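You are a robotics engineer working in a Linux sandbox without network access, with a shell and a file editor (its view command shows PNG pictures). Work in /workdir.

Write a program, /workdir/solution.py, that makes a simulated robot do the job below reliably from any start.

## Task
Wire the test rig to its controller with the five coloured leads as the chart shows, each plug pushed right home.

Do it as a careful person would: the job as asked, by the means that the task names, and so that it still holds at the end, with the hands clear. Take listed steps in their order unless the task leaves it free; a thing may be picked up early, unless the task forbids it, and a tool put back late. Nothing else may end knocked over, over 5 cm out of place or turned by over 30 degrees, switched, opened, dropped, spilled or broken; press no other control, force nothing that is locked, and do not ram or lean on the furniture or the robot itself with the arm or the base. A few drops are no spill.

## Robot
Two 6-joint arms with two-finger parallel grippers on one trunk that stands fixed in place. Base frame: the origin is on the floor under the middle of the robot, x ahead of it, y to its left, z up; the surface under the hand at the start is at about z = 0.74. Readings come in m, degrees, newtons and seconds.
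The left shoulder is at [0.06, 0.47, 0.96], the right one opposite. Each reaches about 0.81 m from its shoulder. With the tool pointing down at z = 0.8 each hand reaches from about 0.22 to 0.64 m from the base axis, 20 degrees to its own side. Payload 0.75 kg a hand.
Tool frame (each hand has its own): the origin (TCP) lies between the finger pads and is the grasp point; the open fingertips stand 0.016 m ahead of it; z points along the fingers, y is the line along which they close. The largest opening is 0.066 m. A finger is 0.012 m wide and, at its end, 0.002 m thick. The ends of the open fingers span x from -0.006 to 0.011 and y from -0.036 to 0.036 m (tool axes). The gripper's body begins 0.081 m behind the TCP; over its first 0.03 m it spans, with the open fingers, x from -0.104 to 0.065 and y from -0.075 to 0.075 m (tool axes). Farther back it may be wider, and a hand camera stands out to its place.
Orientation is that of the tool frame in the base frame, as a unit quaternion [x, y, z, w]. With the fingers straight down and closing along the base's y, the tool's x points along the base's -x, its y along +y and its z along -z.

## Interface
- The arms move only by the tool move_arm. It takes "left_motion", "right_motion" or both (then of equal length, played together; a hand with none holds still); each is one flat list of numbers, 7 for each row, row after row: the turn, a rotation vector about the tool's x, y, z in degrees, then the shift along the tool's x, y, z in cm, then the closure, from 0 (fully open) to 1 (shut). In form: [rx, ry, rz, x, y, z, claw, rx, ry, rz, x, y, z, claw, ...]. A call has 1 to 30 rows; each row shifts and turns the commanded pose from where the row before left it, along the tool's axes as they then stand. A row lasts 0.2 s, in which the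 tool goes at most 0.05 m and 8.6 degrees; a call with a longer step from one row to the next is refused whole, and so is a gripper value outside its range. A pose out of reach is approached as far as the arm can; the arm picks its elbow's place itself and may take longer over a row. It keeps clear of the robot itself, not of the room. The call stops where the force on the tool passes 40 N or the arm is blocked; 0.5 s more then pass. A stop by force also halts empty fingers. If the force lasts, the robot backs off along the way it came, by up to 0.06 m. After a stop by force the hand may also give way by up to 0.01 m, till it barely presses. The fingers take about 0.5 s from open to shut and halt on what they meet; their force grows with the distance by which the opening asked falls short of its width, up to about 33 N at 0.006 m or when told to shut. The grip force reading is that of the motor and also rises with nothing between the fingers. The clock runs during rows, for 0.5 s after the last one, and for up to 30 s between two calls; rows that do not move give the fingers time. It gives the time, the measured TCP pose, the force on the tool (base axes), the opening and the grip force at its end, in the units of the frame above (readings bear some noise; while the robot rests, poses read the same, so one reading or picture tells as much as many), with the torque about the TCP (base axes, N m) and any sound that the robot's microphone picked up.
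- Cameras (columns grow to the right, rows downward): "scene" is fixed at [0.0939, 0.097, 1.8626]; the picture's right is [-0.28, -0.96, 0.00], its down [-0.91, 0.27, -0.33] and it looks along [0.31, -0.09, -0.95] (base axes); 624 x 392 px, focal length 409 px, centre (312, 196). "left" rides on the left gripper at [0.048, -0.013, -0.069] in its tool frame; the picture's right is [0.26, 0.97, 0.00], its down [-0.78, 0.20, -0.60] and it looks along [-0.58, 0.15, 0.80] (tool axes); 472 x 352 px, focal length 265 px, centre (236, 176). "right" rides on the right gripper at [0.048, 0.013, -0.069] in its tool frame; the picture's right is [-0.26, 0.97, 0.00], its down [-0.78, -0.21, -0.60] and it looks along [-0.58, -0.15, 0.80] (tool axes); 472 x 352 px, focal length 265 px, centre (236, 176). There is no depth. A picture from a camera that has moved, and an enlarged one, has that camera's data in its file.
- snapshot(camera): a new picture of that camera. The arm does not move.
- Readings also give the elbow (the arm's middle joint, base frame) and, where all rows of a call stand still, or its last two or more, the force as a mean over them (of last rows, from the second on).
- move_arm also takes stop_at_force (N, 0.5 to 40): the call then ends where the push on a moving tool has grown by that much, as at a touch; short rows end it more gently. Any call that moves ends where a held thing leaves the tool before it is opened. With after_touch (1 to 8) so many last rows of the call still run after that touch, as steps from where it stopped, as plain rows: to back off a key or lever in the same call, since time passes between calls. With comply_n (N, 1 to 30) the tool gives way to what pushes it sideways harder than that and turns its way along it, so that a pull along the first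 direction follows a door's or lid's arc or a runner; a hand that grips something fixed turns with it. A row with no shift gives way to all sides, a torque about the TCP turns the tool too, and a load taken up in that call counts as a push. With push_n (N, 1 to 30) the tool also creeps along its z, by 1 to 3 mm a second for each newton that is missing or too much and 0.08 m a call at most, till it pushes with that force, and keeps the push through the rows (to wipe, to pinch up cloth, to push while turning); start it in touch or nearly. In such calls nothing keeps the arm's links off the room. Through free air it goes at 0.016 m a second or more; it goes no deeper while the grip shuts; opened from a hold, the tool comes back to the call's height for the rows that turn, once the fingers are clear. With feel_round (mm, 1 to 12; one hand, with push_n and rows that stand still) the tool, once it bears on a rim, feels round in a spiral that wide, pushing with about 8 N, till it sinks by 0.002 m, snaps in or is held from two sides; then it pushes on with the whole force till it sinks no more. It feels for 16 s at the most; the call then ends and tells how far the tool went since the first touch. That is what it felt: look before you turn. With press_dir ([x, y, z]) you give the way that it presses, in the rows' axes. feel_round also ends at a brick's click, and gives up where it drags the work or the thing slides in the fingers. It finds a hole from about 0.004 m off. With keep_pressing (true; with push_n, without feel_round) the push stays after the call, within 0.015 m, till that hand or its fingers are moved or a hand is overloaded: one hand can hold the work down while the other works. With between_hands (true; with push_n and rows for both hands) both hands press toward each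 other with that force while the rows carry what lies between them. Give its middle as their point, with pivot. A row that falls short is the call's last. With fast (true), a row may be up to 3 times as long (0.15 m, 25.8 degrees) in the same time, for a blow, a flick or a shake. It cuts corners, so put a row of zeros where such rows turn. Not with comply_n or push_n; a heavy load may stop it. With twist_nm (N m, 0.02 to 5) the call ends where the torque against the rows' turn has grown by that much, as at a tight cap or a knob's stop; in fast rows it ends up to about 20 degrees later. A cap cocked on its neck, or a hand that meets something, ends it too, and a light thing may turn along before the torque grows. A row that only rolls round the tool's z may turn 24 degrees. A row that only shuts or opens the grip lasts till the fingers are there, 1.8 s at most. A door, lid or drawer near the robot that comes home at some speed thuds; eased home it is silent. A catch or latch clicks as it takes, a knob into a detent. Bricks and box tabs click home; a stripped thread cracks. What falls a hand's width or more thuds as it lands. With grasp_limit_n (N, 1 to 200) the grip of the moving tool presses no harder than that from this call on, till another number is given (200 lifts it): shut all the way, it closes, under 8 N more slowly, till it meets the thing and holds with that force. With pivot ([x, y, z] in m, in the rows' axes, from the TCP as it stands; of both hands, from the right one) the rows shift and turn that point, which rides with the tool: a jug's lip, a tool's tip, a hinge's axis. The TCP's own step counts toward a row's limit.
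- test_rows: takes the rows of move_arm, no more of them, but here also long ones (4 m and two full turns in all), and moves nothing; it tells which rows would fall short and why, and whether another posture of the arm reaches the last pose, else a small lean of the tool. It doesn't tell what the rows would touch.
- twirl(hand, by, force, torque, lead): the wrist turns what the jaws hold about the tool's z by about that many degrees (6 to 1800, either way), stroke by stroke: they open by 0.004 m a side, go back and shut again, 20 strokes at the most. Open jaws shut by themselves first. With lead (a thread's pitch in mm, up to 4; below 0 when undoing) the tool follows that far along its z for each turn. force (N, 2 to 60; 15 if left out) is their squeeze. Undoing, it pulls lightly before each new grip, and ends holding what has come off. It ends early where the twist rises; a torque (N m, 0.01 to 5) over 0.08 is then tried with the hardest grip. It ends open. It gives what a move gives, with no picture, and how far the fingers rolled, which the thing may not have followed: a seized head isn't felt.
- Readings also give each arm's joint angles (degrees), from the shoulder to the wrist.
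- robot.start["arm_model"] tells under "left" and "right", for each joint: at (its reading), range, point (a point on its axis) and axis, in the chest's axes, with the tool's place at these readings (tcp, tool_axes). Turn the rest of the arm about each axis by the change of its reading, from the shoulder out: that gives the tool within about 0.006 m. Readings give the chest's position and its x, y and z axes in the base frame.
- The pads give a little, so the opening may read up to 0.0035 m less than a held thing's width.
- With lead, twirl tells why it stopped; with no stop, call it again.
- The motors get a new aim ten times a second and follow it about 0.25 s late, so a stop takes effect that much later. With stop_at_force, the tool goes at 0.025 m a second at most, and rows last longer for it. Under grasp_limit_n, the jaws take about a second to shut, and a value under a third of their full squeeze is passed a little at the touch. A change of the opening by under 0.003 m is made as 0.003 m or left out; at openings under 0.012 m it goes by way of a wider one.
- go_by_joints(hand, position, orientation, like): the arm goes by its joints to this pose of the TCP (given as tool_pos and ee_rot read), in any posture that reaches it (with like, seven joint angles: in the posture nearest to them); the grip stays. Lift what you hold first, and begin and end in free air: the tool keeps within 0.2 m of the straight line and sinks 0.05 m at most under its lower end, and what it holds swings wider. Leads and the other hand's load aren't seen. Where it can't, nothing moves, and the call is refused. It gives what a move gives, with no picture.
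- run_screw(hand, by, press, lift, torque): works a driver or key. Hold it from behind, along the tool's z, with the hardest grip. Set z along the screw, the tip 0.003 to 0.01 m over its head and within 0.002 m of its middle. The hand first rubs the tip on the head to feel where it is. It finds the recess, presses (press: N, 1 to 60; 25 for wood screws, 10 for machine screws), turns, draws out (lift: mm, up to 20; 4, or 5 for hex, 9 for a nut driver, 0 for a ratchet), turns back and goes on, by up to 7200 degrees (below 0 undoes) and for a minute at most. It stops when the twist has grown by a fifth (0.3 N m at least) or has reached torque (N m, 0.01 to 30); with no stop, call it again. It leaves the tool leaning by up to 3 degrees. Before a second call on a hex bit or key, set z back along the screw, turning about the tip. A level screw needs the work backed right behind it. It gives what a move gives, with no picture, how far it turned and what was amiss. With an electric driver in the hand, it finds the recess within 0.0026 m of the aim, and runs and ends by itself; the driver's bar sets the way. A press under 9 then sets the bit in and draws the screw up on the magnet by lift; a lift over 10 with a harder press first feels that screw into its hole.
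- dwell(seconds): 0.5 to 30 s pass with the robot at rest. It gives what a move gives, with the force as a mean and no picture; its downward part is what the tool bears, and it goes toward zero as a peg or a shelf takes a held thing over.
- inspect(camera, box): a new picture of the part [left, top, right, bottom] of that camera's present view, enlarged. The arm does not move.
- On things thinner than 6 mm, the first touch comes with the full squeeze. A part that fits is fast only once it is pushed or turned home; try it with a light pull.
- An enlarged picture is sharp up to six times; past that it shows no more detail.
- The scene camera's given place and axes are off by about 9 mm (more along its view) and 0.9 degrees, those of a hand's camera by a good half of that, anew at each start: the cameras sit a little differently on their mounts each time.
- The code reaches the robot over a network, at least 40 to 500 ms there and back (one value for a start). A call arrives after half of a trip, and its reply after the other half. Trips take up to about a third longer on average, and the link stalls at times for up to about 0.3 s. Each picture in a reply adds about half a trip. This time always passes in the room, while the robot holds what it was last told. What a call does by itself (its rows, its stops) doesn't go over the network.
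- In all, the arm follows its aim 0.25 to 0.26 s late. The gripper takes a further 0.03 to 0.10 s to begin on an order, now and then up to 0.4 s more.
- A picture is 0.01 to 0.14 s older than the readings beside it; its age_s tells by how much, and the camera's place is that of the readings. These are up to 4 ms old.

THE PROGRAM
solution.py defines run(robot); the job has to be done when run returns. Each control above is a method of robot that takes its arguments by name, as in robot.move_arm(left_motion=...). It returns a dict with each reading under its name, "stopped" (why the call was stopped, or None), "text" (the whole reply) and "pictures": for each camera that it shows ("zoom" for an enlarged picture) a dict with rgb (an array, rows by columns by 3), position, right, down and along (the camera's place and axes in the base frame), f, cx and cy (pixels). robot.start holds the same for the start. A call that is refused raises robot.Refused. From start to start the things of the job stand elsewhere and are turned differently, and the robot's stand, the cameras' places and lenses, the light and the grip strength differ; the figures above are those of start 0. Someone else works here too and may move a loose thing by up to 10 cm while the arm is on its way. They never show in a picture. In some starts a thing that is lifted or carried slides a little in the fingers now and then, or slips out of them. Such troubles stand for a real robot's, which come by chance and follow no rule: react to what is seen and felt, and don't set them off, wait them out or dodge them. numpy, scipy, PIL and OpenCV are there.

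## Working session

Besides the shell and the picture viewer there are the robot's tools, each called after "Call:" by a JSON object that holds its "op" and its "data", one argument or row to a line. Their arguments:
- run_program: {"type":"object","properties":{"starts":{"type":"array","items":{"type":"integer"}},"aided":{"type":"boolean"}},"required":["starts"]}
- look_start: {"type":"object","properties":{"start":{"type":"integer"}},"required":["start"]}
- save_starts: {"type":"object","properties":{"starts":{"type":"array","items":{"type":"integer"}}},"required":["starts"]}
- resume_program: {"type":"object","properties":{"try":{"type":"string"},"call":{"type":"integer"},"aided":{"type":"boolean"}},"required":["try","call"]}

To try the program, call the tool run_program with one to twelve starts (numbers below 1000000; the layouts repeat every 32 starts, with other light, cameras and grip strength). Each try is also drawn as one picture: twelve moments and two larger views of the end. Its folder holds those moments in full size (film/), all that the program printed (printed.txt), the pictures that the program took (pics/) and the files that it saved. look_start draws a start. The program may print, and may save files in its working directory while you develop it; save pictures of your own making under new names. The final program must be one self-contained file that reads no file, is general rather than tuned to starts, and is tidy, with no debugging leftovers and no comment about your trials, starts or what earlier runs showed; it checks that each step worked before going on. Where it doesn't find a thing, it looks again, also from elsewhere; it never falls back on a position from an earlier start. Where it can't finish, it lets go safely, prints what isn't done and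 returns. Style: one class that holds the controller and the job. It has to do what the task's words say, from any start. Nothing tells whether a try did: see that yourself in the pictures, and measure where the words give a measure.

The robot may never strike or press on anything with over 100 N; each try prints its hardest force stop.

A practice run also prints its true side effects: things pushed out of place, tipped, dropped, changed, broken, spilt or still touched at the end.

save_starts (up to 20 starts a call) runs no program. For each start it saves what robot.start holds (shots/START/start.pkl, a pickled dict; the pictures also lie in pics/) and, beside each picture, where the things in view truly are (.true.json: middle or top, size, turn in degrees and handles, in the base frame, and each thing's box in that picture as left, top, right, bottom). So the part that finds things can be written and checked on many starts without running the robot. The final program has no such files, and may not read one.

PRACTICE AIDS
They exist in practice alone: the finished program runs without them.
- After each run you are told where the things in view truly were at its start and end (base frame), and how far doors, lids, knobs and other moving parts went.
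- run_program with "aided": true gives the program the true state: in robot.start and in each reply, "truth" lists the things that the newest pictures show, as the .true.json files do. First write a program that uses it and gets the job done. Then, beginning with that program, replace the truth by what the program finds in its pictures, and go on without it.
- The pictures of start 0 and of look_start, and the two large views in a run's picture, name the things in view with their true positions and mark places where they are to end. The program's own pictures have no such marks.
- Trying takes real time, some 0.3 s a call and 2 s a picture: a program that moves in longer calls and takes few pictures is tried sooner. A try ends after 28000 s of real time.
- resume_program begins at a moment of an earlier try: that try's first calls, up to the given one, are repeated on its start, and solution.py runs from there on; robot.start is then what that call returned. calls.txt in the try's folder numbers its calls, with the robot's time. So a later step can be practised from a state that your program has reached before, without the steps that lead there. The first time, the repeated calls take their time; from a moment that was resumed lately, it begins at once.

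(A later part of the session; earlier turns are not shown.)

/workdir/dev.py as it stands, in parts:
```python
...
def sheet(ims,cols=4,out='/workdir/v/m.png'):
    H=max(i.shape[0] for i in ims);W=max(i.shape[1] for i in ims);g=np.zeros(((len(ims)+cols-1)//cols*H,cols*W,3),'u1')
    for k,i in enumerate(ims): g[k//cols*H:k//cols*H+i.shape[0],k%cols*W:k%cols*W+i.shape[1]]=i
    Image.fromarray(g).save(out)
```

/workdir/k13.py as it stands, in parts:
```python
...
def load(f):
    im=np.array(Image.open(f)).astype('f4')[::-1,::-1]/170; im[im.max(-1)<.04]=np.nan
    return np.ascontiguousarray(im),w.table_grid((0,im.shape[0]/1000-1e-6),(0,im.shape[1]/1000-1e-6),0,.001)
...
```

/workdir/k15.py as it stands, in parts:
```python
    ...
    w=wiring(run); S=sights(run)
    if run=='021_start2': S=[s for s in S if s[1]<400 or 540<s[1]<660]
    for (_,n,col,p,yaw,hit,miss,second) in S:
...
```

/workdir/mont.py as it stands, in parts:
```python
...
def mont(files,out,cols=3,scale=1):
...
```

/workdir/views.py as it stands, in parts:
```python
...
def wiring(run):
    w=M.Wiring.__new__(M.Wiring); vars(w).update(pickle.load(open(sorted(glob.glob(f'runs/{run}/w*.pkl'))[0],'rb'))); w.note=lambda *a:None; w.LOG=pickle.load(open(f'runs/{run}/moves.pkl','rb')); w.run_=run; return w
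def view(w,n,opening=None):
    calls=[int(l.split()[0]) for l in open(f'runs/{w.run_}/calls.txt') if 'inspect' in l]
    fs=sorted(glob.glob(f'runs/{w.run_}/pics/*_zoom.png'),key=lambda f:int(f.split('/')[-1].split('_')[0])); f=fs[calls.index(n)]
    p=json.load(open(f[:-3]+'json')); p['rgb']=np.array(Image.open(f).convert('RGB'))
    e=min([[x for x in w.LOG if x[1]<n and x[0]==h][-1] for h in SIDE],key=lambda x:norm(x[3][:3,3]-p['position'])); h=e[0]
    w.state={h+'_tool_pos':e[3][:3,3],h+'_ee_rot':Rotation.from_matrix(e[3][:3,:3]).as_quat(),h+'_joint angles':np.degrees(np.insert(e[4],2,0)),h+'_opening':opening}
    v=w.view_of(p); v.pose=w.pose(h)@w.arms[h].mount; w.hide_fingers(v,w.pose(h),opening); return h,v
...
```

```bash
cd /workdir && grep -nE "^==|lead:|seat|finalcheck|loose" runs/022_start41/log.txt | cut -c1-190 | head -44; echo; grep -nE "^==|lead:|finalcheck|loose" runs/022_start12/log.txt | cut -c1-190 | head -44
```

```text
3: [28] loose False {'red': [(486, 512, 105), (524, -185, -75)], 'black': [(272, -356, -98), (350, 322, 82)], 'yellow': [(478, 398, 90), (512, -272, -83)], 'green': [(396, 548, 90), (438, -2
4:== [28] t=43.6 red ('left', 485.9, 511.8, 105, 'space', 84.69999694824219) ('right', 523.6, -185.2, -75, 'space', 21.200000762939453)
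48: [101] seat left red 0.8
65: [117] seat right red 0.6
66: [123] loose False {'black': [(350, 322, 82), (272, -356, -98)], 'yellow': [(474, 404, 98), (510, -272, -83)], 'green': [(396, 546, 90), (438, -208, -83)], 'blue': [(426, 336, 90), (472, 
67:== [123] t=172.5 yellow ('left', 473.8, 404.2, 98, 'space', 11.100000381469727) ('right', 509.7, -271.6, -83, 'space', 72.5)
111: [193] seat left yellow 0.7
127: [209] seat right yellow 3.3
138: [226] seat right yellow 0.7
139: [232] loose False {'black': [(350, 322, 82), (272, -356, -98)], 'green': [(396, 544, 90)], 'blue': [(470, -368, -83), (428, 330, 75)]}
140:== [232] t=315.3 blue ('left', 427.6, 329.8, 75, 'space', 7.699999809265137) ('right', 469.7, -367.6, -83, 'space', 123.19999694824219)
177: [289] seat left blue 0.5
195: [309] seat right blue 0.5
196: [315] loose False {'black': [(350, 322, 82), (272, -356, -98)], 'green': [(396, 532, 90)]}
197:== [315] t=424.8 black ('left', 349.7, 322.2, 82, 'space', 32.79999923706055) ('right', 271.8, -355.6, -98, 'space', 200.5)
224: [349] seat left black 0.5
238: [363] seat right black -0.5
239: [369] loose False {'green': [(396, 532, 90)]}
240: [400] loose True {'black': [(232, 212, -98), (230, 388, -90), (217, 31, -135)], 'green': [(418, 522, 90)]}
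241:== [400] t=542.4 green ('left', 417.8, 522.3, 90, 'space', 10.5)
271: [440] seat left green 0.5
272: [445] loose False {'green': [(444, -221, -68)]}
273:== [445] t=601.1 green ('right', 443.5, -220.6, -68, 'space', 8.199999809265137)
303: [489] seat right green 0.9
304: [491] finalcheck
307: [494] seat left red 1.5
310: [496] seat left black 0.5
313: [498] seat left yellow 2.7
322: [510] seat left yellow 0.8
325: [512] seat left green 0.6
328: [514] seat left blue 0.8
331: [518] seat right red 0.8
334: [520] seat right black 0.1
337: [522] seat right blue 0.6
340: [526] seat right yellow None
341:right hand, yellow lead: the socket is empty
344: [528] seat right green 1.2
345: [533] loose False {'yellow': [(494, -298, -22)]}
346:== [533] t=715.9 yellow ('right', 493.6, -298.4, -22, 'space', 8.100000381469727)
348:right hand, yellow lead: the plug is not where it was seen
349: [541] loose False {}
350: [572] loose True {'black': [(234, 390, -83), (235, 210, -60), (223, -239, 0), (223, 247, -8)], 'yellow': [(490, -298, -22)]}
351:== [572] t=772.8 yellow ('right', 489.6, -298.4, -22, 'space', 7.199999809265137)
353:right hand, yellow lead: the plug is not where it was seen

3: [28] loose False {'red': [(439, 281, 90), (417, -445, -90)], 'black': [(215, 343, 90), (205, -341, -90)], 'yellow': [(381, 315, 105), (460, -354, -68)], 'green': [(271, 303, 98), (330, -4
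4:== [28] t=44.7 blue ('left', 412.5, 427.2, 90, 'space', 92.5999984741211) ('right', 380.5, -278.8, -90, 'space', 33.29999923706055)
49: [85] loose False {'red': [(417, -443, -90), (441, 283, 90)], 'black': [(215, 343, 90), (205, -341, -90), (161, 195, -98)], 'yellow': [(460, -354, -68), (381, 315, 105)], 'green': [(271, 
50:== [85] t=123.4 red ('left', 440.5, 283.2, 90, 'space', 41.5) ('right', 416.5, -442.8, -90, 'space', 77.4000015258789)
119: [173] loose False {'black': [(215, 343, 90), (205, -341, -90)], 'yellow': [(370, 441, 75), (450, -209, -83)], 'green': [(271, 303, 98), (330, -447, -83)]}
120:== [173] t=245.2 yellow ('left', 370.4, 440.7, 75, 'space', 13.699999809265137) ('right', 450.5, -208.6, -83, 'space', 15.5)
173: [253] loose False {'black': [(215, 343, 90), (205, -341, -90)], 'green': [(271, 303, 98), (330, -447, -83)], 'blue': [(439, -206, 7)]}
174:== [253] t=374.2 black ('left', 214.5, 343.2, 90, 'space', 57.099998474121094) ('right', 204.5, -340.8, -90, 'space', 107.9000015258789)
190:right hand, black lead: the plug is not where it was seen
191: [285] loose False {'black': [(314, 325, 82)], 'green': [(271, 305, 98), (330, -447, -83)], 'blue': [(439, -206, 7)]}
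192:== [285] t=426.7 green ('left', 270.6, 305.1, 98, 'space', 8.699999809265137) ('right', 330.5, -446.6, -83, 'space', 145.39999389648438)
245: [357] loose False {'black': [(337, 325, 90), (227, -343, -90)], 'blue': [(439, -206, 7)]}
246:== [357] t=522.0 black ('left', 336.5, 325.2, 90, 'space', 55.400001525878906) ('right', 226.5, -342.8, -90, 'space', 116.0)
257:right hand, black lead: the plug is not where it was seen
258: [382] loose False {'black': [(337, 325, 90), (229, -343, -90)], 'blue': [(439, -206, 7)]}
259:== [382] t=569.1 black ('left', 336.5, 325.2, 90, 'space', 55.400001525878906) ('right', 228.5, -342.8, -90, 'space', 114.19999694824219)
274:right hand, black lead: stopped in row 1 (right hand): the force on the tool passed its limit at 40 N (the readings are from after the stop); the commanded pose is now the measured one
275: [418] loose False {'black': [(339, 323, 90), (276, -330, -75)], 'blue': [(439, -206, 7)]}
276:== [418] t=624.0 black ('left', 338.5, 323.2, 90, 'space', 53.5)
311: [466] loose False {'black': [(267, -231, -98)], 'blue': [(439, -206, 7)]}
312:== [466] t=694.3 black ('right', 266.6, -230.6, -98, 'space', 42.900001525878906)
336: [497] finalcheck
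361:right hand, blue lead: the socket is empty
368: [527] loose False {'blue': [(439, -206, 7)]}
369:== [527] t=779.1 blue ('right', 439.4, -205.8, 7, 'space', 5.599999904632568)
371:right hand, blue lead: the plug is not where it was seen
372: [535] loose False {}
373: [566] loose True {'black': [(169, 269, 98), (175, 391, -90), (169, -59, -98), (173, 95, 90), (178, 212, -75)], 'blue': [(436, -202, 22)]}
374:== [566] t=837.1 blue ('right', 436.4, -202.0, 22, 'space', 11.699999809265137)
376:right hand, blue lead: the plug is not where it was seen
377: [574] loose False {}
378: [605] loose True {'black': [(169, 261, 98), (175, 391, -90), (169, -51, -98), (167, 91, 98), (182, 6, 68)], 'blue': [(436, -202, 22)]}
379:== [605] t=893.4 blue ('right', 436.4, -202.0, 22, 'space', 13.100000381469727)
381:right hand, blue lead: the plug is not where it was seen
382: [613] loose False {}
383: [644] loose True {'black': [(169, 269, 98), (175, 389, -90), (169, -51, -98), (171, 93, 90), (178, 212, -75)], 'blue': [(436, -202, 22)]}
384:== [644] t=949.8 blue ('right', 436.4, -202.0, 22, 'space', 12.600000381469727)
386:right hand, blue lead: the plug is not where it was seen
387: [652] loose False {}
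388: [683] loose True {'black': [(167, 261, 98), (177, 393, -90), (169, -53, -98), (167, 93, 98), (171, 451, 98)], 'blue': [(436, -202, 22)]}
389:== [683] t=1006.1 blue ('right', 436.4, -202.0, 22, 'space', 12.899999618530273)
391:right hand, blue lead: the plug is not where it was seen
392: [691] loose False {}
393: [722] loose True {'black': [(167, 267, 98), (175, 391, -90), (173, -49, -90), (167, 95, 98), (178, 9, 75)], 'blue': [(436, -202, 22)]}
```

```bash
cd /workdir && sed -n 346,348p runs/022_start41/log.txt | cut -c1-150; sed -n 369,371p runs/022_start12/log.txt | cut -c1-150; ls runs/022_start41/o53* runs/022_start12/o5[23]*; cat mont.py; python3 - <<'E'
from PIL import Image
import glob,numpy as np,dev
ims=[]
for f in ['runs/022_start41/scan369.jpg','runs/022_start41/scan445.jpg','runs/022_start41/scan533.jpg','runs/022_start12/scan085.jpg','runs/022_start12/scan173.jpg','runs/022_start12/scan253.jpg']:
    im=Image.open(f); im=im.resize((int(im.width*.55),int(im.height*.55))); ims.append(np.array(im))
dev.sheet(ims,2)
E
```

```text
== [533] t=715.9 yellow ('right', 493.6, -298.4, -22, 'space', 8.100000381469727)
 [536] sight [ 490.2 -298.2  747.3] ypr [-22.9  -0.2  -0.2] hits 18 18
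right hand, yellow lead: the plug is not where it was seen
== [527] t=779.1 blue ('right', 439.4, -205.8, 7, 'space', 5.599999904632568)
 [530] sight [ 428.6 -254.7  747.2] ypr [90.4 -0.   7.8] hits 16 31
right hand, blue lead: the plug is not where it was seen
runs/022_start12/o520_101_sight.jpg
runs/022_start12/o520_102_socket.jpg
runs/022_start12/o522_103_sight.jpg
runs/022_start12/o522_104_socket.jpg
runs/022_start12/o530_105_sight.jpg
runs/022_start41/o536_100_sight.jpg
import sys,glob,numpy as np,cv2
from PIL import Image
def mont(files,out,cols=3,scale=1):
    ims=[]
    for f in files:
        im=np.array(Image.open(f).convert('RGB'))
        if scale!=1: im=cv2.resize(im,None,fx=scale,fy=scale,interpolation=cv2.INTER_CUBIC if scale>1 else cv2.INTER_AREA)
        cv2.putText(im,f.split('/')[-1][:-4],(3,12),0,0.45,(255,0,255),1); ims.append(im)
    H=max(i.shape[0] for i in ims);W=max(i.shape[1] for i in ims)
    rows=(len(ims)+cols-1)//cols
    g=np.zeros((rows*H,cols*W,3),'u1')
    for k,i in enumerate(ims): g[k//cols*H:k//cols*H+i.shape[0],k%cols*W:k%cols*W+i.shape[1]]=i
    Image.fromarray(g).save(out)
if __name__=='__main__':
    mont(sys.argv[3:],'v/m.png',int(sys.argv[1]),float(sys.argv[2]))
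```

View /workdir/v/m.png

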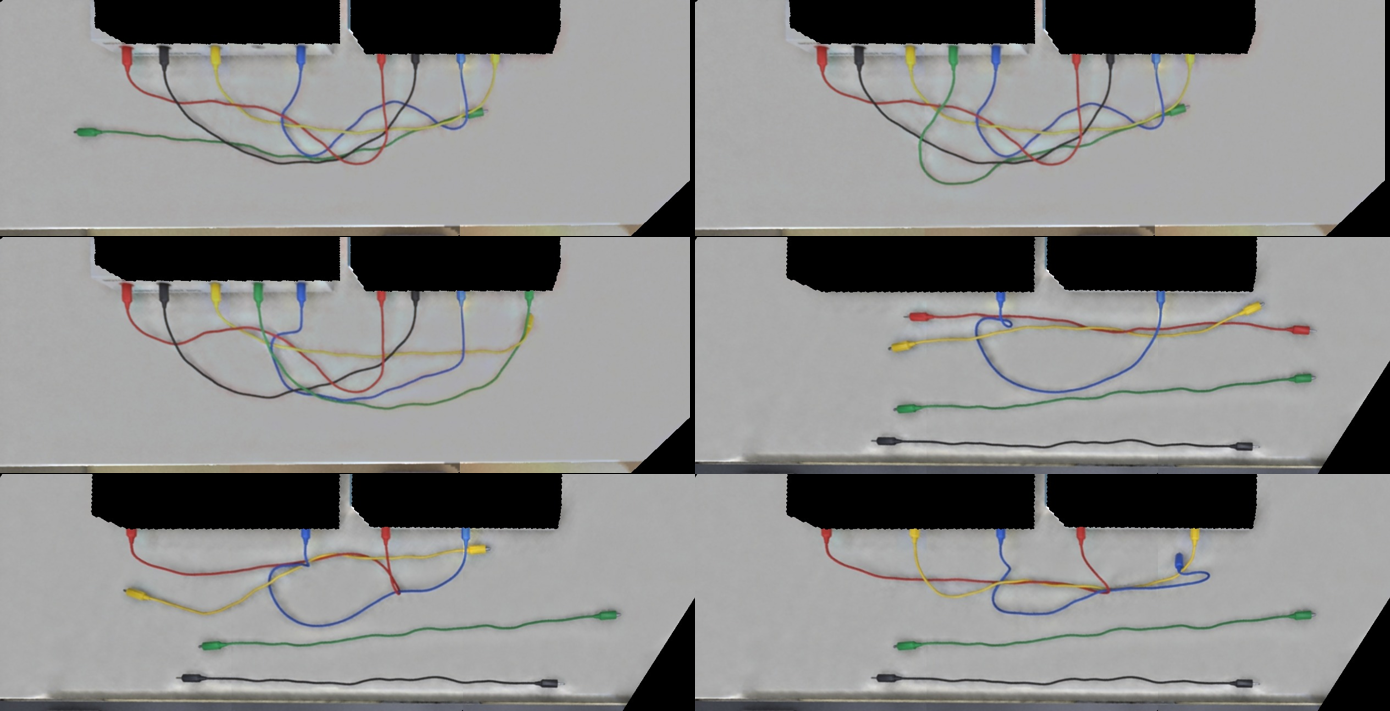

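```bash
cd /workdir && python3 -c "
import mont,glob
mont.mont(['runs/022_start41/o536_100_sight.jpg','runs/022_start12/o530_105_sight.jpg']+sorted(glob.glob('runs/022_start12/o569*')+glob.glob('runs/022_start41/o575*')),'v/m2.png',2,1)"
```

```text
(no output)
```

View /workdir/v/m2.png

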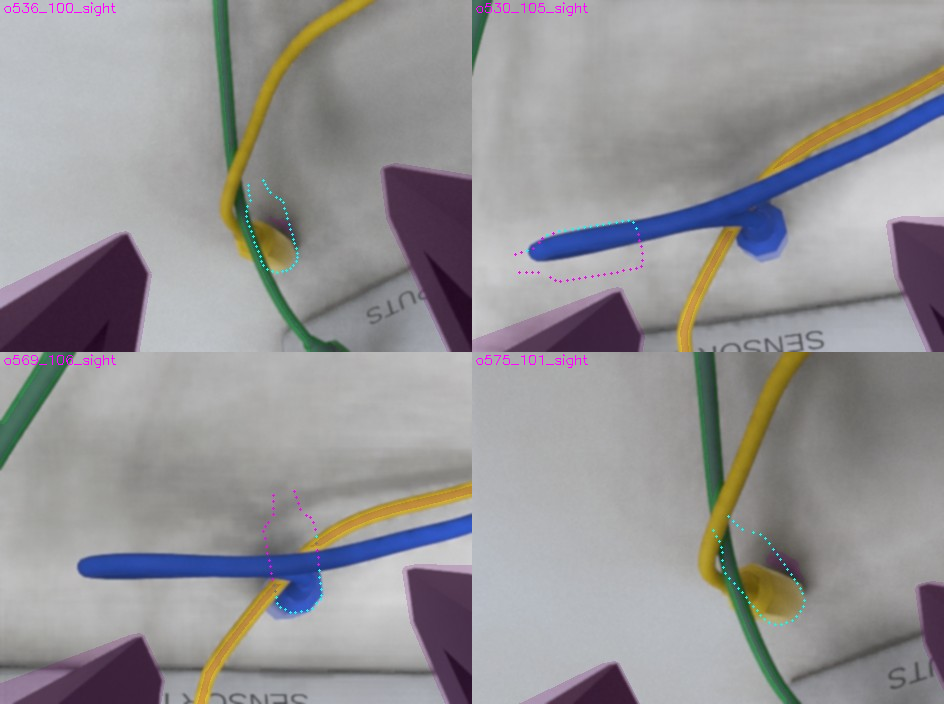

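```bash
cd /workdir && sed -n 120,173p runs/022_start12/log.txt | grep -v "press\b" | cut -c1-150; sed -n 273,303p runs/022_start41/log.txt | grep -v "press\b"| cut -c1-150
```

```text
== [173] t=245.2 yellow ('left', 370.4, 440.7, 75, 'space', 13.699999809265137) ('right', 450.5, -208.6, -83, 'space', 15.5)
 [176] sight [365.  441.9 747.9] ypr [73.1 -0.3  2.9] hits 47 0
 [176] plan left (0.016, 0, 25.0, 0, 0.024, 0.0005) True 0.0 0.045
 [178] sight [365.3 440.1 748.6] ypr [73.2  0.5  1.3] hits 75 0
 [179] settle [  1.8   6.7 -15.8] [0.1 0.1 0.1] -> [-0.3  0.4 -0.5] [0.  0.2 0. ] 1 calls F [2.2, -2.7, 3.4]
 [183] settle [ 2.9  1.4 -4.2] [-0.  -0.5 -0.1] -> [ 0.3 -1.4  0.2] [-0.1  0.1 -0.1] 3 calls F [7.0, -2.6, -8.2]
 [184] gripped left 0.0149
 [187] sight [ 450.1 -210.   747.7] ypr [-86.8  -0.2  -5.5] hits 38 3
 [187] plan right (0.016, 180, 25.0, -32, 0.021, 0.0) False 78.5 0.0061
 [189] sight [ 450.  -213.3  748.2] ypr [-86.2   0.2 -10.7] hits 55 5
 [190] settle [ 10.    5.8 -13.8] [ 0.  -0.4  0.5] -> [-0.6  0.3 -0.2] [0.1 0.3 0.5] 1 calls F [-7.7, -4.7, 6.8]
 [194] settle [ 3.7  2.3 -4.1] [ 0.1 -0.1 -0.2] -> [-0.8 -0.8 -0.6] [-0.1  0.1  0.1] 3 calls F [1.0, 0.9, 7.5]
 [195] gripped right 0.0145
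 [195] spot right [ 403.  -208.3  747.4] -86
 [197] settle [ 1.3  3.3 -4.5] [ 0.6 -0.1  0.2] -> [-0.  -0.  -0.3] [-0.  -0.1 -0.1] 1 calls F [-7.7, -5.6, 7.3]
 [203] sight [ 398.2 -209.   747.2] ypr [-93.2   0.5 -10.8] hits 33 1
 [203] plan right (0.016, 0, 25.0, 0, 0.024, 0.0005) True 0.0 0.0064
 [205] sight [ 398.7 -206.6  749.3] ypr [-92.9  -0.3  -0.5] hits 49 1
 [208] settle [  0.5  -7.5 -11.9] [-0.1  0.  -0.2] -> [ 0.3 -0.8  0.1] [ 0.1  0.1 -0. ] 3 calls F [-9.7, -11.3, 4.3]
 [211] settle [-1.5 -4.3 -6.9] [-0.3 -0.  -0.3] -> [ 0.3 -0.1  0.1] [ 0.1  0.1 -0.1] 2 calls F [9.9, 14.6, 9.8]
 [212] gripped right 0.0149
 [213] insert left yellow
 [214] settle [11.6 -1.6  5.1] [-0.8 -0.6 -0.2] -> [-0.3 -0.3  0.6] [ 0.1 -0.   0.2] 1 calls F [-9.0, 5.6, 3.3]
 [215] held [445.7 254.9 790.3] ypr [-0.1 -1.   1.5] hits 47 6
 [215] socket [484.5 255.  789.8] ypr [ 0.1  0.  -0. ] hits 51 0
 [215] inhand [-11.8   0.   17.7] 24.0 -0.0 0.0037
 [218] settle [ 0.3  0.3 -0.4] [ 0.1 -0.1 -0. ] -> [ 0.3  0.3 -0.4] [ 0.1 -0.1 -0. ] 0 calls F [-10.8, 6.8, 2.7]
 [224] pressed 16 [ 0.8 -1.   0.6] [-31.7, 10.0, -2.0]
 [229] sight [483.7 252.  789.2] ypr [-0.3  1.9  6.9] hits 58 1
 [229] socket [484.2 252.1 789.4] ypr [ 0.1 -0.   0. ] hits 39 0
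 [229] seat left yellow 0.5
 [229] insert right yellow
 [231] settle [9.  2.7 3.7] [ 0.2 -0.1  0.8] -> [-0.9 -0.6 -0.3] [-0.2  0.2  0.2] 2 calls F [-9.2, -7.7, 3.9]
 [232] held [ 446.  -241.1  790.4] ypr [-0.1 -1.7 -0.6] hits 37 4
 [232] socket [ 484.  -242.   790.5] ypr [-0.5  0.  -0. ] hits 43 0
 [232] inhand [-12.8  -0.2  18.6] 23.7 0.0 0.0111
 [236] settle [1.9 1.1 1.3] [ 0.1 -0.   0. ] -> [-0.7 -0.8 -0.5] [-0.1  0.1 -0.2] 1 calls F [-11.9, -5.6, 2.6]
 [242] pressed 16 [1.2 2.  0.4] [-34.7, -5.8, 3.7]
 [247] sight [ 483.1 -235.7  789.3] ypr [-1.4 -0.9 -2. ] hits 53 0
 [247] socket [ 483.5 -235.7  789.5] ypr [-0.5  0.   0. ] hits 40 0
 [247] seat right yellow 0.3
 [253] loose False {'black': [(215, 343, 90), (205, -341, -90)], 'green': [(271, 303, 98), (330, -447, -83)], 'blue': [(439, -206, 7)]}
== [445] t=601.1 green ('right', 443.5, -220.6, -68, 'space', 8.199999809265137)
 [448] sight [ 437.7 -224.9  748.8] ypr [-73.3   0.5 -12.5] hits 33 5
 [448] plan right (0.016, 0, 10, 0, 0.024, 0.004) False 54.3 0.0247
 [450] sight [ 438.4 -224.4  748.4] ypr [-72.9   1.4   3.6] hits 52 7
 [451] settle [  0.9  -4.1 -16.5] [-0.4  0.2  0.5] -> [ 0.2 -0.2 -0.9] [ 0.1 -0.5  0.3] 1 calls F [0.0, 1.4, 4.6]
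 [455] settle [ 0.9 -0.6 -6.7] [-0.   0.4 -0.2] -> [-1.   0.3  1.7] [-0.3 -0.2  0.3] 3 calls F [10.5, 9.8, -6.2]
 [456] gripped right 0.0144
 [456] spot right [ 417.8 -219.4  747.4] -60
 [458] settle [-10.3   4.7 -14.8] [-0.4  1.2  0.3] -> [-0.4 -0.7 -0.6] [ 0.   0.4 -0. ] 1 calls F [5.5, -1.3, 9.4]
 [462] sight [ 415.1 -218.   747. ] ypr [-60.1   2.6  10.4] hits 21 9
 [462] plan right (0.016, 0, 25.0, 0, 0.024, 0.0005) True 0.0 0.0487
 [464] sight [ 417.8 -221.   745.8] ypr [-59.7   1.5 -19.1] hits 27 4
 [467] settle [  6.3 -10.3 -17.9] [0.  0.5 0.6] -> [0.8 1.1 0.8] [ 0.3 -0.2 -0.5] 3 calls F [8.8, 11.2, -6.4]
 [471] settle [ 0.9 -3.6 -8.9] [-0.1  0.2  0.1] -> [-0.9 -0.7 -2.1] [-0.2  0.4 -0. ] 3 calls F [-0.4, -0.6, 11.3]
 [472] gripped right 0.0144
 [473] insert right green
 [474] settle [12.4 -4.9  5.5] [-0.9 -0.3  0.1] -> [-0.4  0.6  0.8] [0.2 0.2 0.2] 1 calls F [-11.6, -2.0, 2.8]
 [475] held [ 496.5 -296.1  791.4] ypr [-0.5 -0.3  2.7] hits 39 12
 [475] socket [ 538.1 -293.4  790.9] ypr [ 0.2  0.  -0. ] hits 37 0
 [475] inhand [-9.9 -0.4 17.6] 25.2 0.0 0.0079
 [478] settle [ 0.1 -1.1  0.5] [ 0.  -0.1  0.2] -> [ 0.1 -1.1  0.5] [ 0.  -0.1  0.2] 0 calls F [-11.3, -3.0, 4.2]
 [484] pressed 16 [ 1.6  0.1 -0.1] [-38.6, -7.0, 1.5]
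 [489] sight [ 537.2 -290.8  789.9] ypr [-0.6  1.4  9.1] hits 55 2
 [489] socket [ 538.1 -290.8  789.7] ypr [ 0.2  0.  -0. ] hits 39 0
 [489] seat right green 0.9
```

```bash
cd /workdir && python3 -c "
import mont,glob
g=lambda r,*ns:[sorted(glob.glob(f'runs/022_start{r}/o{n}_*'))[0] for n in ns]
mont.mont(g(12,187,189,203,205,232,247)+g(41,448,450,462,464,475,489),'v/m.png',4,.7)"
```

```text
(no output)
```

View /workdir/v/m.png

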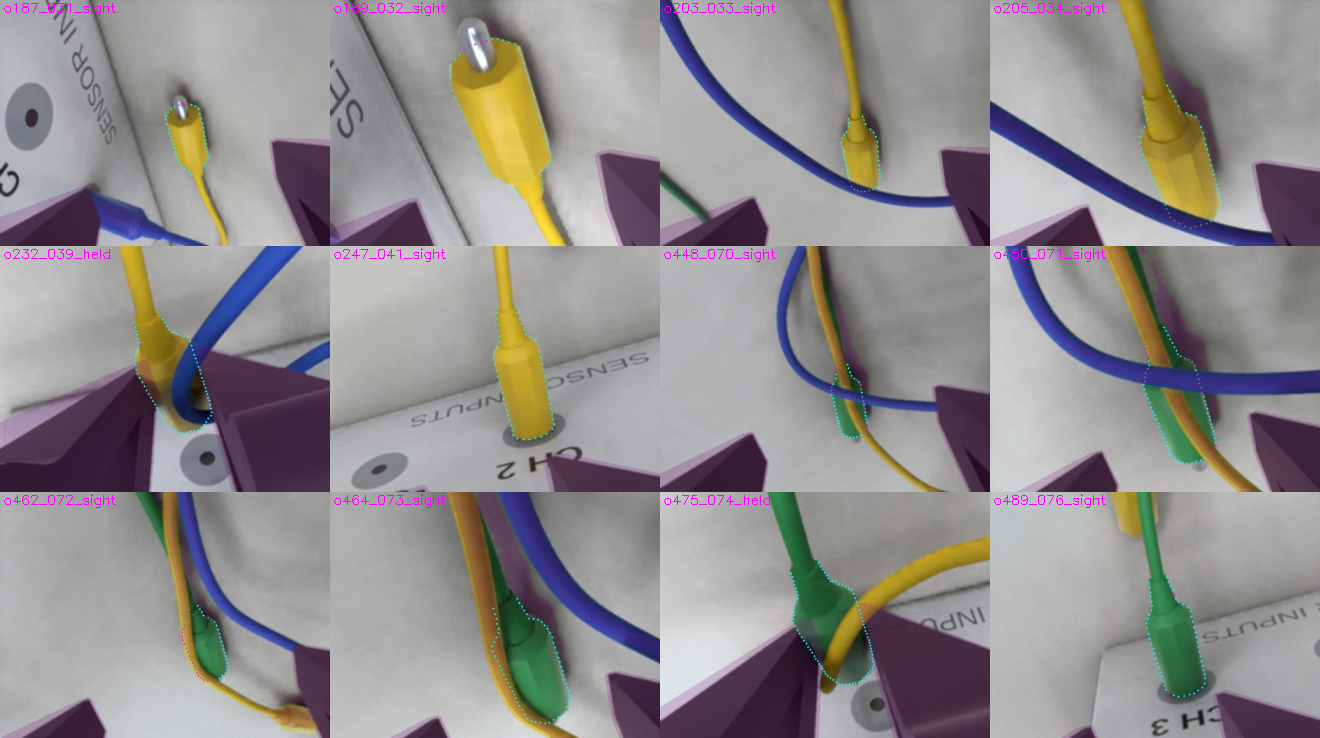

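```bash
cd /workdir && for s in 34 16; do awk '/^==/{p=($4=="black")} p' runs/022_start$s/log.txt | grep -vE "press|held|socket|inhand" | cut -c1-165 | head -48; echo; done; sed -n 259,274p runs/022_start12/log.txt | cut -c1-165
```

```text
== [238] t=264.3 black ('left', 234.7, 279.1, 90, 'space', 55.29999923706055) ('right', 218.7, -398.9, -90, 'space', 73.5)
 [241] sight [218.9 277.8 746.9] ypr [89.1  2.  22.4] hits 29 11
 [241] plan left (0.016, 0, 10, 24, 0.021, 0.0) False 46.0 0.0123
 [243] sight [218.5 278.7 746.3] ypr [ 87.6  -1.7 -21.6] hits 56 19
 [245] settle [ -4.3   3.8 -13.2] [-0.2 -0.3 -1.8] -> [-0.3 -0.3 -0.6] [0.1 0.4 0.3] 2 calls F [1.3, -2.1, 5.2]
 [247] settle [-3.8  1.4 -5.2] [-0.2  0.   0.3] -> [ 0.2 -0.1 -0.5] [-0.  -0.3 -0.2] 1 calls F [2.5, -2.1, 6.3]
 [248] gripped left 0.0146
 [248] spot left [323.  273.7 747.4] 88
 [250] settle [ 1.7 -1.6 -5.4] [ 0.  -0.7 -0.3] -> [-0.1  0.9 -0.2] [-0.1  0.1  0.1] 1 calls F [-7.8, 6.7, 4.7]
 [254] sight [325.5 274.2 746.6] ypr [84.7  1.   6.3] hits 37 6
 [254] plan left (0.016, 0, 25.0, 0, 0.024, 0.0005) True 0.0 0.0583
 [256] sight [325.4 274.4 747. ] ypr [84.3 -0.5  3.4] hits 51 14
 [258] settle [  0.9   8.9 -17.6] [ 0.1  0.1 -0.8] -> [ 0.2 -1.1 -0.4] [-0.   0.2  0.4] 2 calls F [2.4, -1.4, 4.4]
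 [260] settle [ 0.1  2.7 -5.7] [ 0.  -0.   0.2] -> [-0.   0.6  0.4] [ 0.  -0.1 -0.1] 1 calls F [1.7, -2.0, 5.4]
 [261] gripped left 0.0145
 [263] sight [ 190.2 -462.   748. ] ypr [-97.7   0.5   0.3] hits 11 11
right hand, black lead: the plug is not where it was seen
 [271] loose False {'black': [(343, 275, 82), (193, -117, -83)], 'green': [(295, 313, 90), (297, -418, -105)]}
== [370] t=421.2 black ('left', 324.6, 275.0, 82, 'space', 16.0) ('right', 186.6, -1.0, 82, 'space', 86.19999694824219)
 [373] sight [324.6 276.1 747. ] ypr [81.4  0.5 -3.4] hits 40 1
 [373] plan left (0.016, 0, 25.0, 0, 0.024, 0.0005) True 0.0 0.0619
 [375] sight [324.7 276.1 746.7] ypr [81.5 -0.8 -5.3] hits 48 19
 [377] settle [  2.9   7.4 -14.5] [-0.5 -0.3 -0. ] -> [-0.3  0.   0.3] [ 0.3  0.3 -0. ] 2 calls F [-0.1, -0.3, 3.5]
 [379] settle [ 1.2  3.6 -6.6] [-0.3 -0.3 -0.1] -> [-0.3  0.6  0. ] [ 0.2 -0.1  0.1] 1 calls F [1.8, -2.9, 3.6]
 [380] gripped left 0.0145
 [382] sight [197.5  89.2 745.4] ypr [89.4 -0.2 34.4] hits 17 6
right hand, black lead: the plug is not where it was seen
 [390] loose False {'black': [(341, 279, 82), (193, -119, -83)]}
== [390] t=452.9 black ('left', 340.6, 279.0, 82, 'space', 16.899999618530273) ('right', 192.6, -118.8, -83, 'space', 72.0)
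 [393] sight [324.  276.4 746.4] ypr [ 83.9   0.6 -15. ] hits 32 9
 [393] plan left (0.016, 0, 25.0, 0, 0.024, 0.0005) True 0.0 0.0609
 [395] sight [323.9 276.4 746.4] ypr [83.8 -0.7 -6.5] hits 49 17
 [397] settle [ -2.3   7.9 -12.2] [-0.3  0.2  0.3] -> [-0.6  0.3  0.1] [ 0.4 -0.1 -0.1] 2 calls F [0.9, -2.6, 4.3]
 [401] settle [ 0.8  3.3 -5.7] [0.1 0.1 0.1] -> [ 0.3 -0.9  0.2] [-0.2 -0.2 -0.1] 3 calls F [-0.3, 1.9, -3.5]
 [402] gripped left 0.0144
 [404] sight [ 198.2 -197.8  746. ] ypr [-90.7  -1.4  -3.9] hits 16 6
 [406] sight [ 198.3 -223.9  745.3] ypr [86.4 -2.5 -5.2] hits 19 14
 [409] sight [ 191.  -266.9  746.8] ypr [90.8  1.1  1.9] hits 37 13
 [409] plan right (0.016, 0, 10, 32, 0.021, 0.0) False 54.0 0.0025
 [411] sight [ 190.3 -271.2  747.1] ypr [95.7 -0.2  1.2] hits 24 50
right hand, black lead: the plug is not where it was seen
 [419] loose False {'black': [(337, 277, 90)]}
 [450] loose True {'black': [(327, 273, 82), (189, -36, -75), (177, 49, 90), (177, 387, -90), (213, -389, -90)]}
== [450] t=531.8 black ('left', 326.6, 273.0, 82, 'space', 16.399999618530273)
 [453] sight [323.1 274.4 746.7] ypr [85.8  0.3 -9.2] hits 40 2
 [453] plan left (0.016, 0, 25.0, 0, 0.024, 0.0005) True 0.0 0.0598
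 [455] sight [323.  273.3 746.8] ypr [86.3  0.3  3.6] hits 39 25
 [456] settle [ -0.8   9.4 -16.3] [0.  0.2 0.3] -> [-0.6  0.4 -0.6] [-0.  -0.1  0.1] 1 calls F [0.4, -2.5, 4.7]

== [346] t=433.9 black ('left', 223.9, 330.4, 90, 'space', 108.5999984741211) ('right', 215.9, -341.6, -90, 'space', 152.8000030517578)
 [349] sight [216.3 338.2 750.9] ypr [89.1 -0.3 13.7] hits 29 14
 [349] plan left (0.016, 0, 10, 24, 0.021, 0.0) False 46.0 0.0096
 [351] sight [214.  340.5 747.8] ypr [90.6  2.5 37.8] hits 45 19
 [352] settle [-11.6   6.3 -16.2] [ 0.1 -0.1  1.8] -> [-0.9 -0.7 -0.2] [0.2 0.1 0.5] 1 calls F [3.2, -3.0, 4.9]
 [354] settle [-0.8  1.4 -5.7] [ 0.1 -0.1 -0. ] -> [ 0.   0.7 -0.3] [-0.   0.2 -0.5] 1 calls F [5.0, -2.8, 4.7]
 [355] gripped left 0.0144
 [355] spot left [275.  320.5 747.4] 91
 [357] settle [ 2.4 -1.2 -4.6] [-0.2 -0.5  0.1] -> [-0.4  0.7 -0.4] [ 0.1  0.  -0.2] 1 calls F [-6.1, 4.1, 6.9]
 [361] sight [278.2 324.4 746. ] ypr [82.9  1.9 -2.7] hits 32 7
 [361] plan left (0.016, 0, 25.0, 0, 0.024, 0.0005) True 0.0 0.0205
 [363] sight [278.6 323.8 745.9] ypr [82.5 -0.5  0.2] hits 45 15
 [366] settle [  1.1  10.4 -18.4] [ 0.1 -0.  -0.9] -> [ 0.7 -1.1  0.5] [-0.3 -0.1  0.2] 3 calls F [-6.4, 8.9, 2.0]
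 [368] settle [-1.5  4.8 -6.8] [0.3 0.2 0.1] -> [-0.5  0.7 -0. ] [-0.2 -0.  -0. ] 1 calls F [2.4, -4.2, 6.9]
 [369] gripped left 0.0144
 [371] sight [ 208.2 -348.   747.4] ypr [-91.3   0.3   6.5] hits 27 19
 [371] plan right (0.016, 0, 10, -32, 0.021, 0.0) False 54.0 0.0202
 [373] sight [ 206.6 -345.9  746.3] ypr [-94.1   1.4  11. ] hits 47 27
 [374] settle [-12.5  -3.4 -16.7] [-0.1  0.5 -2.9] -> [-0.3  1.  -0.7] [-0.  -0.4 -0.2] 1 calls F [2.6, 2.9, 4.0]
  STOP 377 stopped in row 1 (right hand): the force on the tool passed its limit at 45 N (the readings are from after the stop); the commanded pose is now the measur
right hand, black lead: stopped in row 1 (right hand): the force on the tool passed its limit at 45 N (the readings are from after the stop); the commanded pose is n
 [385] loose False {'black': [(288, 314, 82), (218, -348, -90), (177, -465, -8), (180, 433, 15)]}
== [385] t=485.9 black ('left', 287.9, 314.3, 82, 'space', 43.79999923706055) ('right', 217.9, -347.6, -90, 'space', 153.39999389648438)
 [388] sight [277.7 324.3 747.3] ypr [81.4  0.6  7.6] hits 36 1
 [388] plan left (0.016, 0, 25.0, 0, 0.024, 0.0005) True 0.0 0.0181
 [390] sight [278.2 324.5 746.7] ypr [81.8  0.6  8. ] hits 53 6
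 [392] settle [ -0.5   8.8 -16.7] [ 0.2 -0.3  0.2] -> [-0.4  0.1  0.9] [-0.1  0.1  0.1] 2 calls F [3.2, -5.0, 4.6]
 [394] settle [ 0.2  3.1 -5.3] [-0.1 -0.   0. ] -> [0.2 0.6 0.3] [-0.  -0.1 -0.1] 1 calls F [2.4, -4.9, 3.2]
 [395] gripped left 0.0144
 [397] sight [ 189.6 -404.5  746.9] ypr [-87.2  -0.9  -3.3] hits 19 12
 [399] sight [ 185.5 -481.8  747.3] ypr [-90.9  -0.6  14.2] hits 14 11
 [401] sight [ 191.  -522.6  748.5] ypr [-83.   -0.6   0.6] hits 20 21
right hand, black lead: the plug is not where it was seen
 [409] loose False {'black': [(286, 314, 82), (216, -350, -90), (182, 435, 15)]}
== [409] t=523.7 black ('left', 285.9, 314.3, 82, 'space', 45.70000076293945) ('right', 215.9, -349.6, -90, 'space', 156.1999969482422)
 [412] sight [275.4 325.5 746.6] ypr [82.7  1.7 -3.2] hits 31 7
 [412] plan left (0.016, 0, 25.0, 0, 0.024, 0.0005) True 0.0 0.0174
 [414] sight [276.2 324.3 746.8] ypr [81.9 -0.  -0.8] hits 56 5
 [417] settle [  2.4   9.1 -15.9] [ 0.2 -0.1 -0.4] -> [-0.3 -1.5  0.1] [-0.2  0.1  0.2] 3 calls F [-2.9, 3.0, -5.2]
 [421] settle [-1.5  3.6 -7. ] [ 0.5 -0.   0.3] -> [-0.2  0.3  0.2] [-0.2 -0.3  0. ] 3 calls F [-2.0, 5.2, -5.7]
 [422] gripped left 0.0144
 [424] sight [ 181.6 -411.4  747.1] ypr [-93.9  -1.5  10.3] hits 15 10
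 [424] plan right (0.043, 0, 10, -40, 0.013499999999999998, 0.0) False 90.9 0.0049
 [426] sight [ 180.4 -420.8  746.3] ypr [-98.5   0.6   5.5] hits 20 31
right hand, black lead: the plug is not where it was seen
 [434] loose False {'black': [(288, 312, 82), (216, -350, -90)]}
== [434] t=561.8 black ('left', 287.9, 312.3, 82, 'space', 42.900001525878906)
 [437] sight [277.3 323.5 747. ] ypr [81.3  0.6  2.5] hits 34 3

== [382] t=569.1 black ('left', 336.5, 325.2, 90, 'space', 55.400001525878906) ('right', 228.5, -342.8, -90, 'space', 114.19999694824219)
 [385] sight [331.4 325.7 747.4] ypr [87. -0. -0.] hits 43 2
 [385] plan left (0.016, 0, 25.0, 0, 0.024, 0.0005) True 0.0 0.0383
 [387] sight [332.4 324.6 747.6] ypr [87.4 -0.3 -1.8] hits 65 8
 [389] settle [  2.2   7.  -15.4] [ 0.2 -0.4 -0.1] -> [-0.1 -0.5  0.4] [-0.2  0.1  0.2] 2 calls F [2.4, -2.4, 4.0]
 [393] settle [-0.6  2.5 -5.8] [ 0.2 -0.2 -0.2] -> [0.8 0.4 0.5] [-0.1 -0.1  0.2] 3 calls F [-2.0, 3.6, -4.0]
 [394] gripped left 0.0149
 [396] sight [ 221.7 -354.4  747.8] ypr [-93.4  -1.   34.1] hits 34 2
 [396] plan right (0.016, 0, 10, -24, 0.021, 0.0) False 46.0 0.0192
 [398] sight [ 223.6 -345.7  750.1] ypr [-94.3   0.    7.6] hits 64 10
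 [400] settle [ -5.5   4.8 -11.1] [ 0.2  0.1 -0.9] -> [ 1.1 -0.2  0.3] [ 0.1 -0.2  0.2] 2 calls F [-8.0, -5.7, 3.5]
 [404] settle [-4.2 -2.  -6. ] [-0.2 -0.1  0.5] -> [-1.5  0.3 -0.8] [0.  0.4 0. ] 3 calls F [8.7, -0.7, 20.0]
 [405] gripped right 0.0149
 [405] spot right [ 275.  -325.7  747.4] -94
  STOP 408 stopped in row 1 (right hand): the force on the tool passed its limit at 40 N (the readings are from after the stop); the commanded pose is now the measur
right hand, black lead: stopped in row 1 (right hand): the force on the tool passed its limit at 40 N (the readings are from after the stop); the commanded pose is n
```

```bash
cd /workdir && python3 -c "
import mont,glob
g=lambda r,*ns:[sorted(glob.glob(f'runs/022_start{r}/o{n}_*'))[0] for n in ns]
mont.mont(g(34,263,382,409,411)+g(16,371,373,397,424)+g(12,396,398)+g(34,241,243),'v/m.png',4,.7)"; cat lg.py; python3 lg.py 022_start16 372 378; python3 lg.py 022_start12 400 409
```

```text
import sys,re
d,a,b=sys.argv[1],int(sys.argv[2]),int(sys.argv[3]); skip=sys.argv[4] if len(sys.argv)>4 else 'zzzz'; n=0
for l in open(f'runs/{d}/log.txt'):
    m=re.search(r'\[(\d+)\] |STOP (\d+)',l)
    if m: n=int(m[1] or m[2])
    if a<=n<=b and not re.search(skip,l): print(re.sub(r'\s+',' ',l.strip().replace('; the commanded pose is now the measured one','').replace('(the readings are from after the stop)',''))[:150])
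[373] sight [ 206.6 -345.9 746.3] ypr [-94.1 1.4 11. ] hits 47 27
[374] settle [-12.5 -3.4 -16.7] [-0.1 0.5 -2.9] -> [-0.3 1. -0.7] [-0. -0.4 -0.2] 1 calls F [2.6, 2.9, 4.0]
STOP 377 stopped in row 1 (right hand): the force on the tool passed its limit at 45 N 
right hand, black lead: stopped in row 1 (right hand): the force on the tool passed its limit at 45 N 
[400] settle [ -5.5 4.8 -11.1] [ 0.2 0.1 -0.9] -> [ 1.1 -0.2 0.3] [ 0.1 -0.2 0.2] 2 calls F [-8.0, -5.7, 3.5]
[404] settle [-4.2 -2. -6. ] [-0.2 -0.1 0.5] -> [-1.5 0.3 -0.8] [0. 0.4 0. ] 3 calls F [8.7, -0.7, 20.0]
[405] gripped right 0.0149
[405] spot right [ 275. -325.7 747.4] -94
STOP 408 stopped in row 1 (right hand): the force on the tool passed its limit at 40 N 
right hand, black lead: stopped in row 1 (right hand): the force on the tool passed its limit at 40 N 
```

View /workdir/v/m.png

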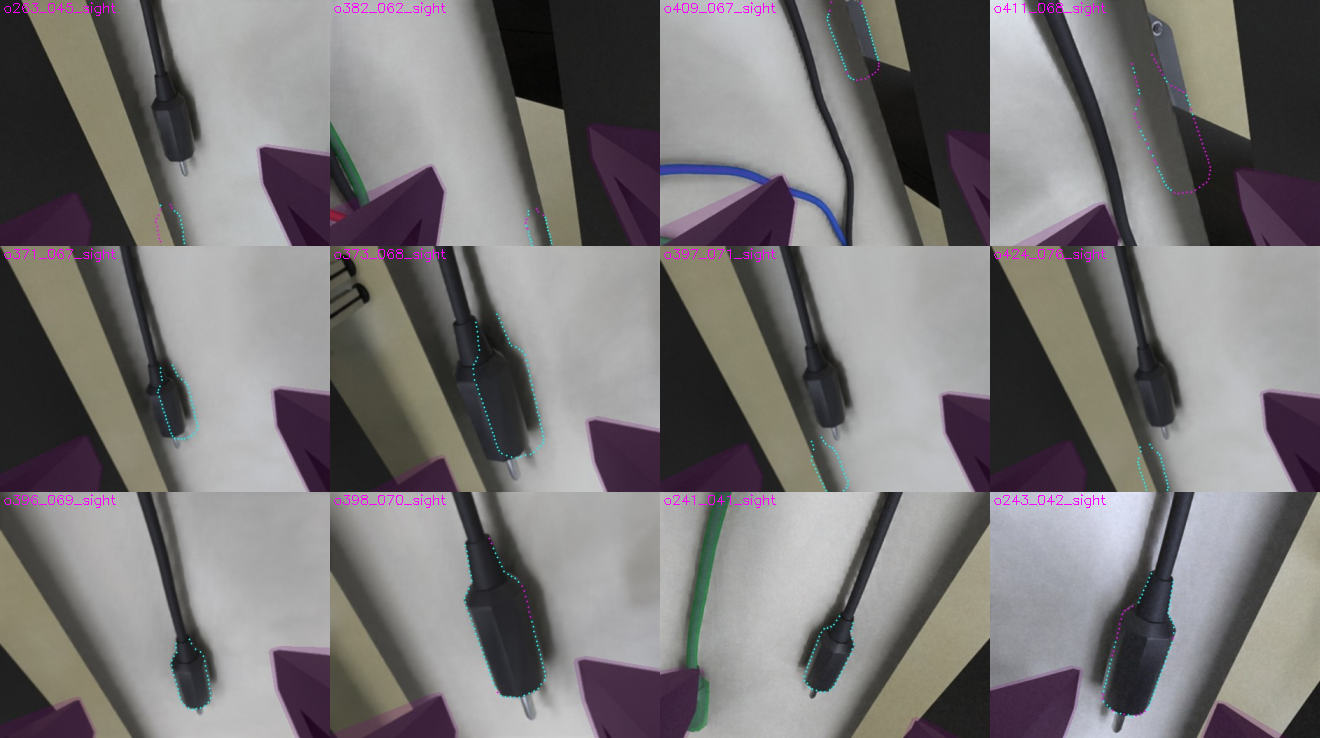

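```bash
cd /workdir && python3 - <<'E'
import pickle,numpy as np
np.set_printoptions(precision=1,suppress=True,linewidth=170)
for r,a,b in(('16',372,378),('12',399,409)):
    for h,n,aim,rd,j,F,M,st,_ in pickle.load(open(f'runs/022_start{r}/moves.pkl','rb')):
        if a<=n<=b: print(n,h[0],1000*rd[:3,3],1000*(aim-rd)[:3,3],np.degrees(j),F,st)
E
grep survey runs/022_start{12,16,34}/log.txt
```

```text
372 r [ 241.3 -328.6  789.1] [-6.7 -3.1 -5.7] [ 32.6  23.6 124.2   6.9  64.4 113.1] [3.6, 3.1, 4.3] False
374 r [ 228.7 -333.   773. ] [-7.2 -2.2 -6.1] [ 32.1  25.5 126.7   8.8  60.7 113.3] [2.6, 2.9, 4.0] False
375 r [ 222.6 -333.3  765.4] [-7.6 -1.4 -7.5] [ 32.5  26.4 127.9   9.5  58.7 113.2] [4.2, 1.4, 8.7] False
376 r [ 218.1 -333.4  763.3] [ -6.   -2.2 -11.9] [ 32.8  26.5 128.6  10.   57.8 112.8] [7.6, 1.8, 33.3] False
377 r [ 217.5 -333.2  763.4] [0. 0. 0.] [ 32.8  26.5 128.7  10.1  57.9 112.5] [0.1, 1.6, 3.0] True
378 l [279.6 301.3 758.2] [-5.9  4.3 -6.7] [ 50.4  26.  125.8 -24.5  48.3 151.6] [2.9, -3.4, 0.5] False
399 r [ 249.6 -326.9  775. ] [-5.7 -4.8 -4.4] [ 33.6  21.4 128.5   5.2  53.4 117.5] [2.9, 1.1, 5.5] False
400 r [ 247.5 -327.5  772.8] [-1.3 -2.7 -2.7] [ 33.6  22.1 128.4   5.5  53.6 117.9] [-8.0, -5.7, 3.5] False
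401 r [ 246.1 -327.9  764.6] [-6.4 -6.2 -4.5] [ 33.5  23.3 128.8   5.7  51.8 117.6] [3.8, 1.2, 5.2] False
402 r [ 243.2 -330.   759.5] [-7.8 -6.  -5.3] [ 33.6  23.8 129.7   5.6  50.2 117.4] [6.4, 2.1, 11.9] False
403 r [ 243.2 -330.   759.4] [-9.2 -5.8 -6.1] [ 33.8  23.8 129.7   5.4  50.1 117.8] [6.4, -0.1, 17.3] False
404 r [ 243.3 -330.   759.4] [-10.6  -5.6  -6.9] [ 33.8  23.8 129.7   5.4  50.1 117.7] [8.7, -0.7, 20.0] False
405 r [ 242.4 -329.6  758.4] [-9.7 -6.  -5.9] [ 33.8  23.9 129.7   5.7  50.  117. ] [3.8, -0.7, 12.9] False
406 r [ 289.2 -312.3  759.2] [-0.4 -2.2 -3.9] [ 32.   29.3 117.9   4.2  57.6 116.5] [-7.4, -4.2, 5.0] False
407 r [ 289.9 -312.1  758.4] [ 3.3 -0.3 -7. ] [ 32.   29.4 117.8   4.2  57.4 116.6] [-13.0, -8.3, 17.4] False
408 r [ 290.4 -311.7  758.4] [0. 0. 0.] [ 32.1  29.5 117.7   4.   57.5 116.5] [5.6, 4.1, 5.4] True
409 l [342.1 296.7 759.9] [-0.2 -2.2  1.6] [ 43.   29.5 116.4 -25.3  50.3 148. ] [-0.2, -2.3, 0.3] False
runs/022_start12/log.txt:survey right 11 [-0.3 -1.   1.2  2.3  1.4  1.8] [ 484.8 -169.8  739.5] -0.52
runs/022_start12/log.txt:survey left 24 [ 0.1 -0.2  0.4  1.3  2.1 -0.1] [484.5 253.6 739.4] 0.08
runs/022_start16/log.txt:survey right 11 [-0.4 -0.4  0.5  2.1 -0.1  1.3] [ 493.3 -216.6  739.3] -0.25
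runs/022_start16/log.txt:survey left 22 [-0.  -0.3  0.9  0.1 -0.2  0.7] [491.9 204.3 739.2] 0.25
runs/022_start34/log.txt:survey right 11 [-0.7 -0.3  0.1  3.5 -1.8  2.3] [ 499.6 -259.9  740.4] 0.13
runs/022_start34/log.txt:survey left 20 [ 0.3 -0.1  0.  -0.3  1.5  1.2] [488.7 153.6 740.2] -0.39
```

```bash
cd /workdir && cat > k16.py <<'E'
from views import *
ims=[]
for run,n in (('022_start16',371),('022_start34',263),('022_start34',243),('022_start34',409),('022_start12',398),('021_start2',344),('021_start0',201),('021_start14',276)):
    w=wiring(run); h,v=view(w,n,.04); g=v.rgb.mean(-1)
    im=cv2.applyColorMap(np.clip((g-.15)/.6*255,0,255).astype('u1'),cv2.COLORMAP_TURBO)[...,::-1]
    ims.append(cv2.resize(im,None,fx=.7,fy=.7))
bar=cv2.applyColorMap(np.tile(np.linspace(0,255,300).astype('u1'),(14,1)),cv2.COLORMAP_TURBO)[...,::-1].copy()
for k in range(2,8): cv2.putText(bar,f'.{k}',(int((k/10-.15)/.6*300)-6,11),0,.4,(255,255,255),1)
ims[0][:14,:300]=bar
dev.sheet(ims,4)
E
python3 k16.py
```

```text
(no output)
```

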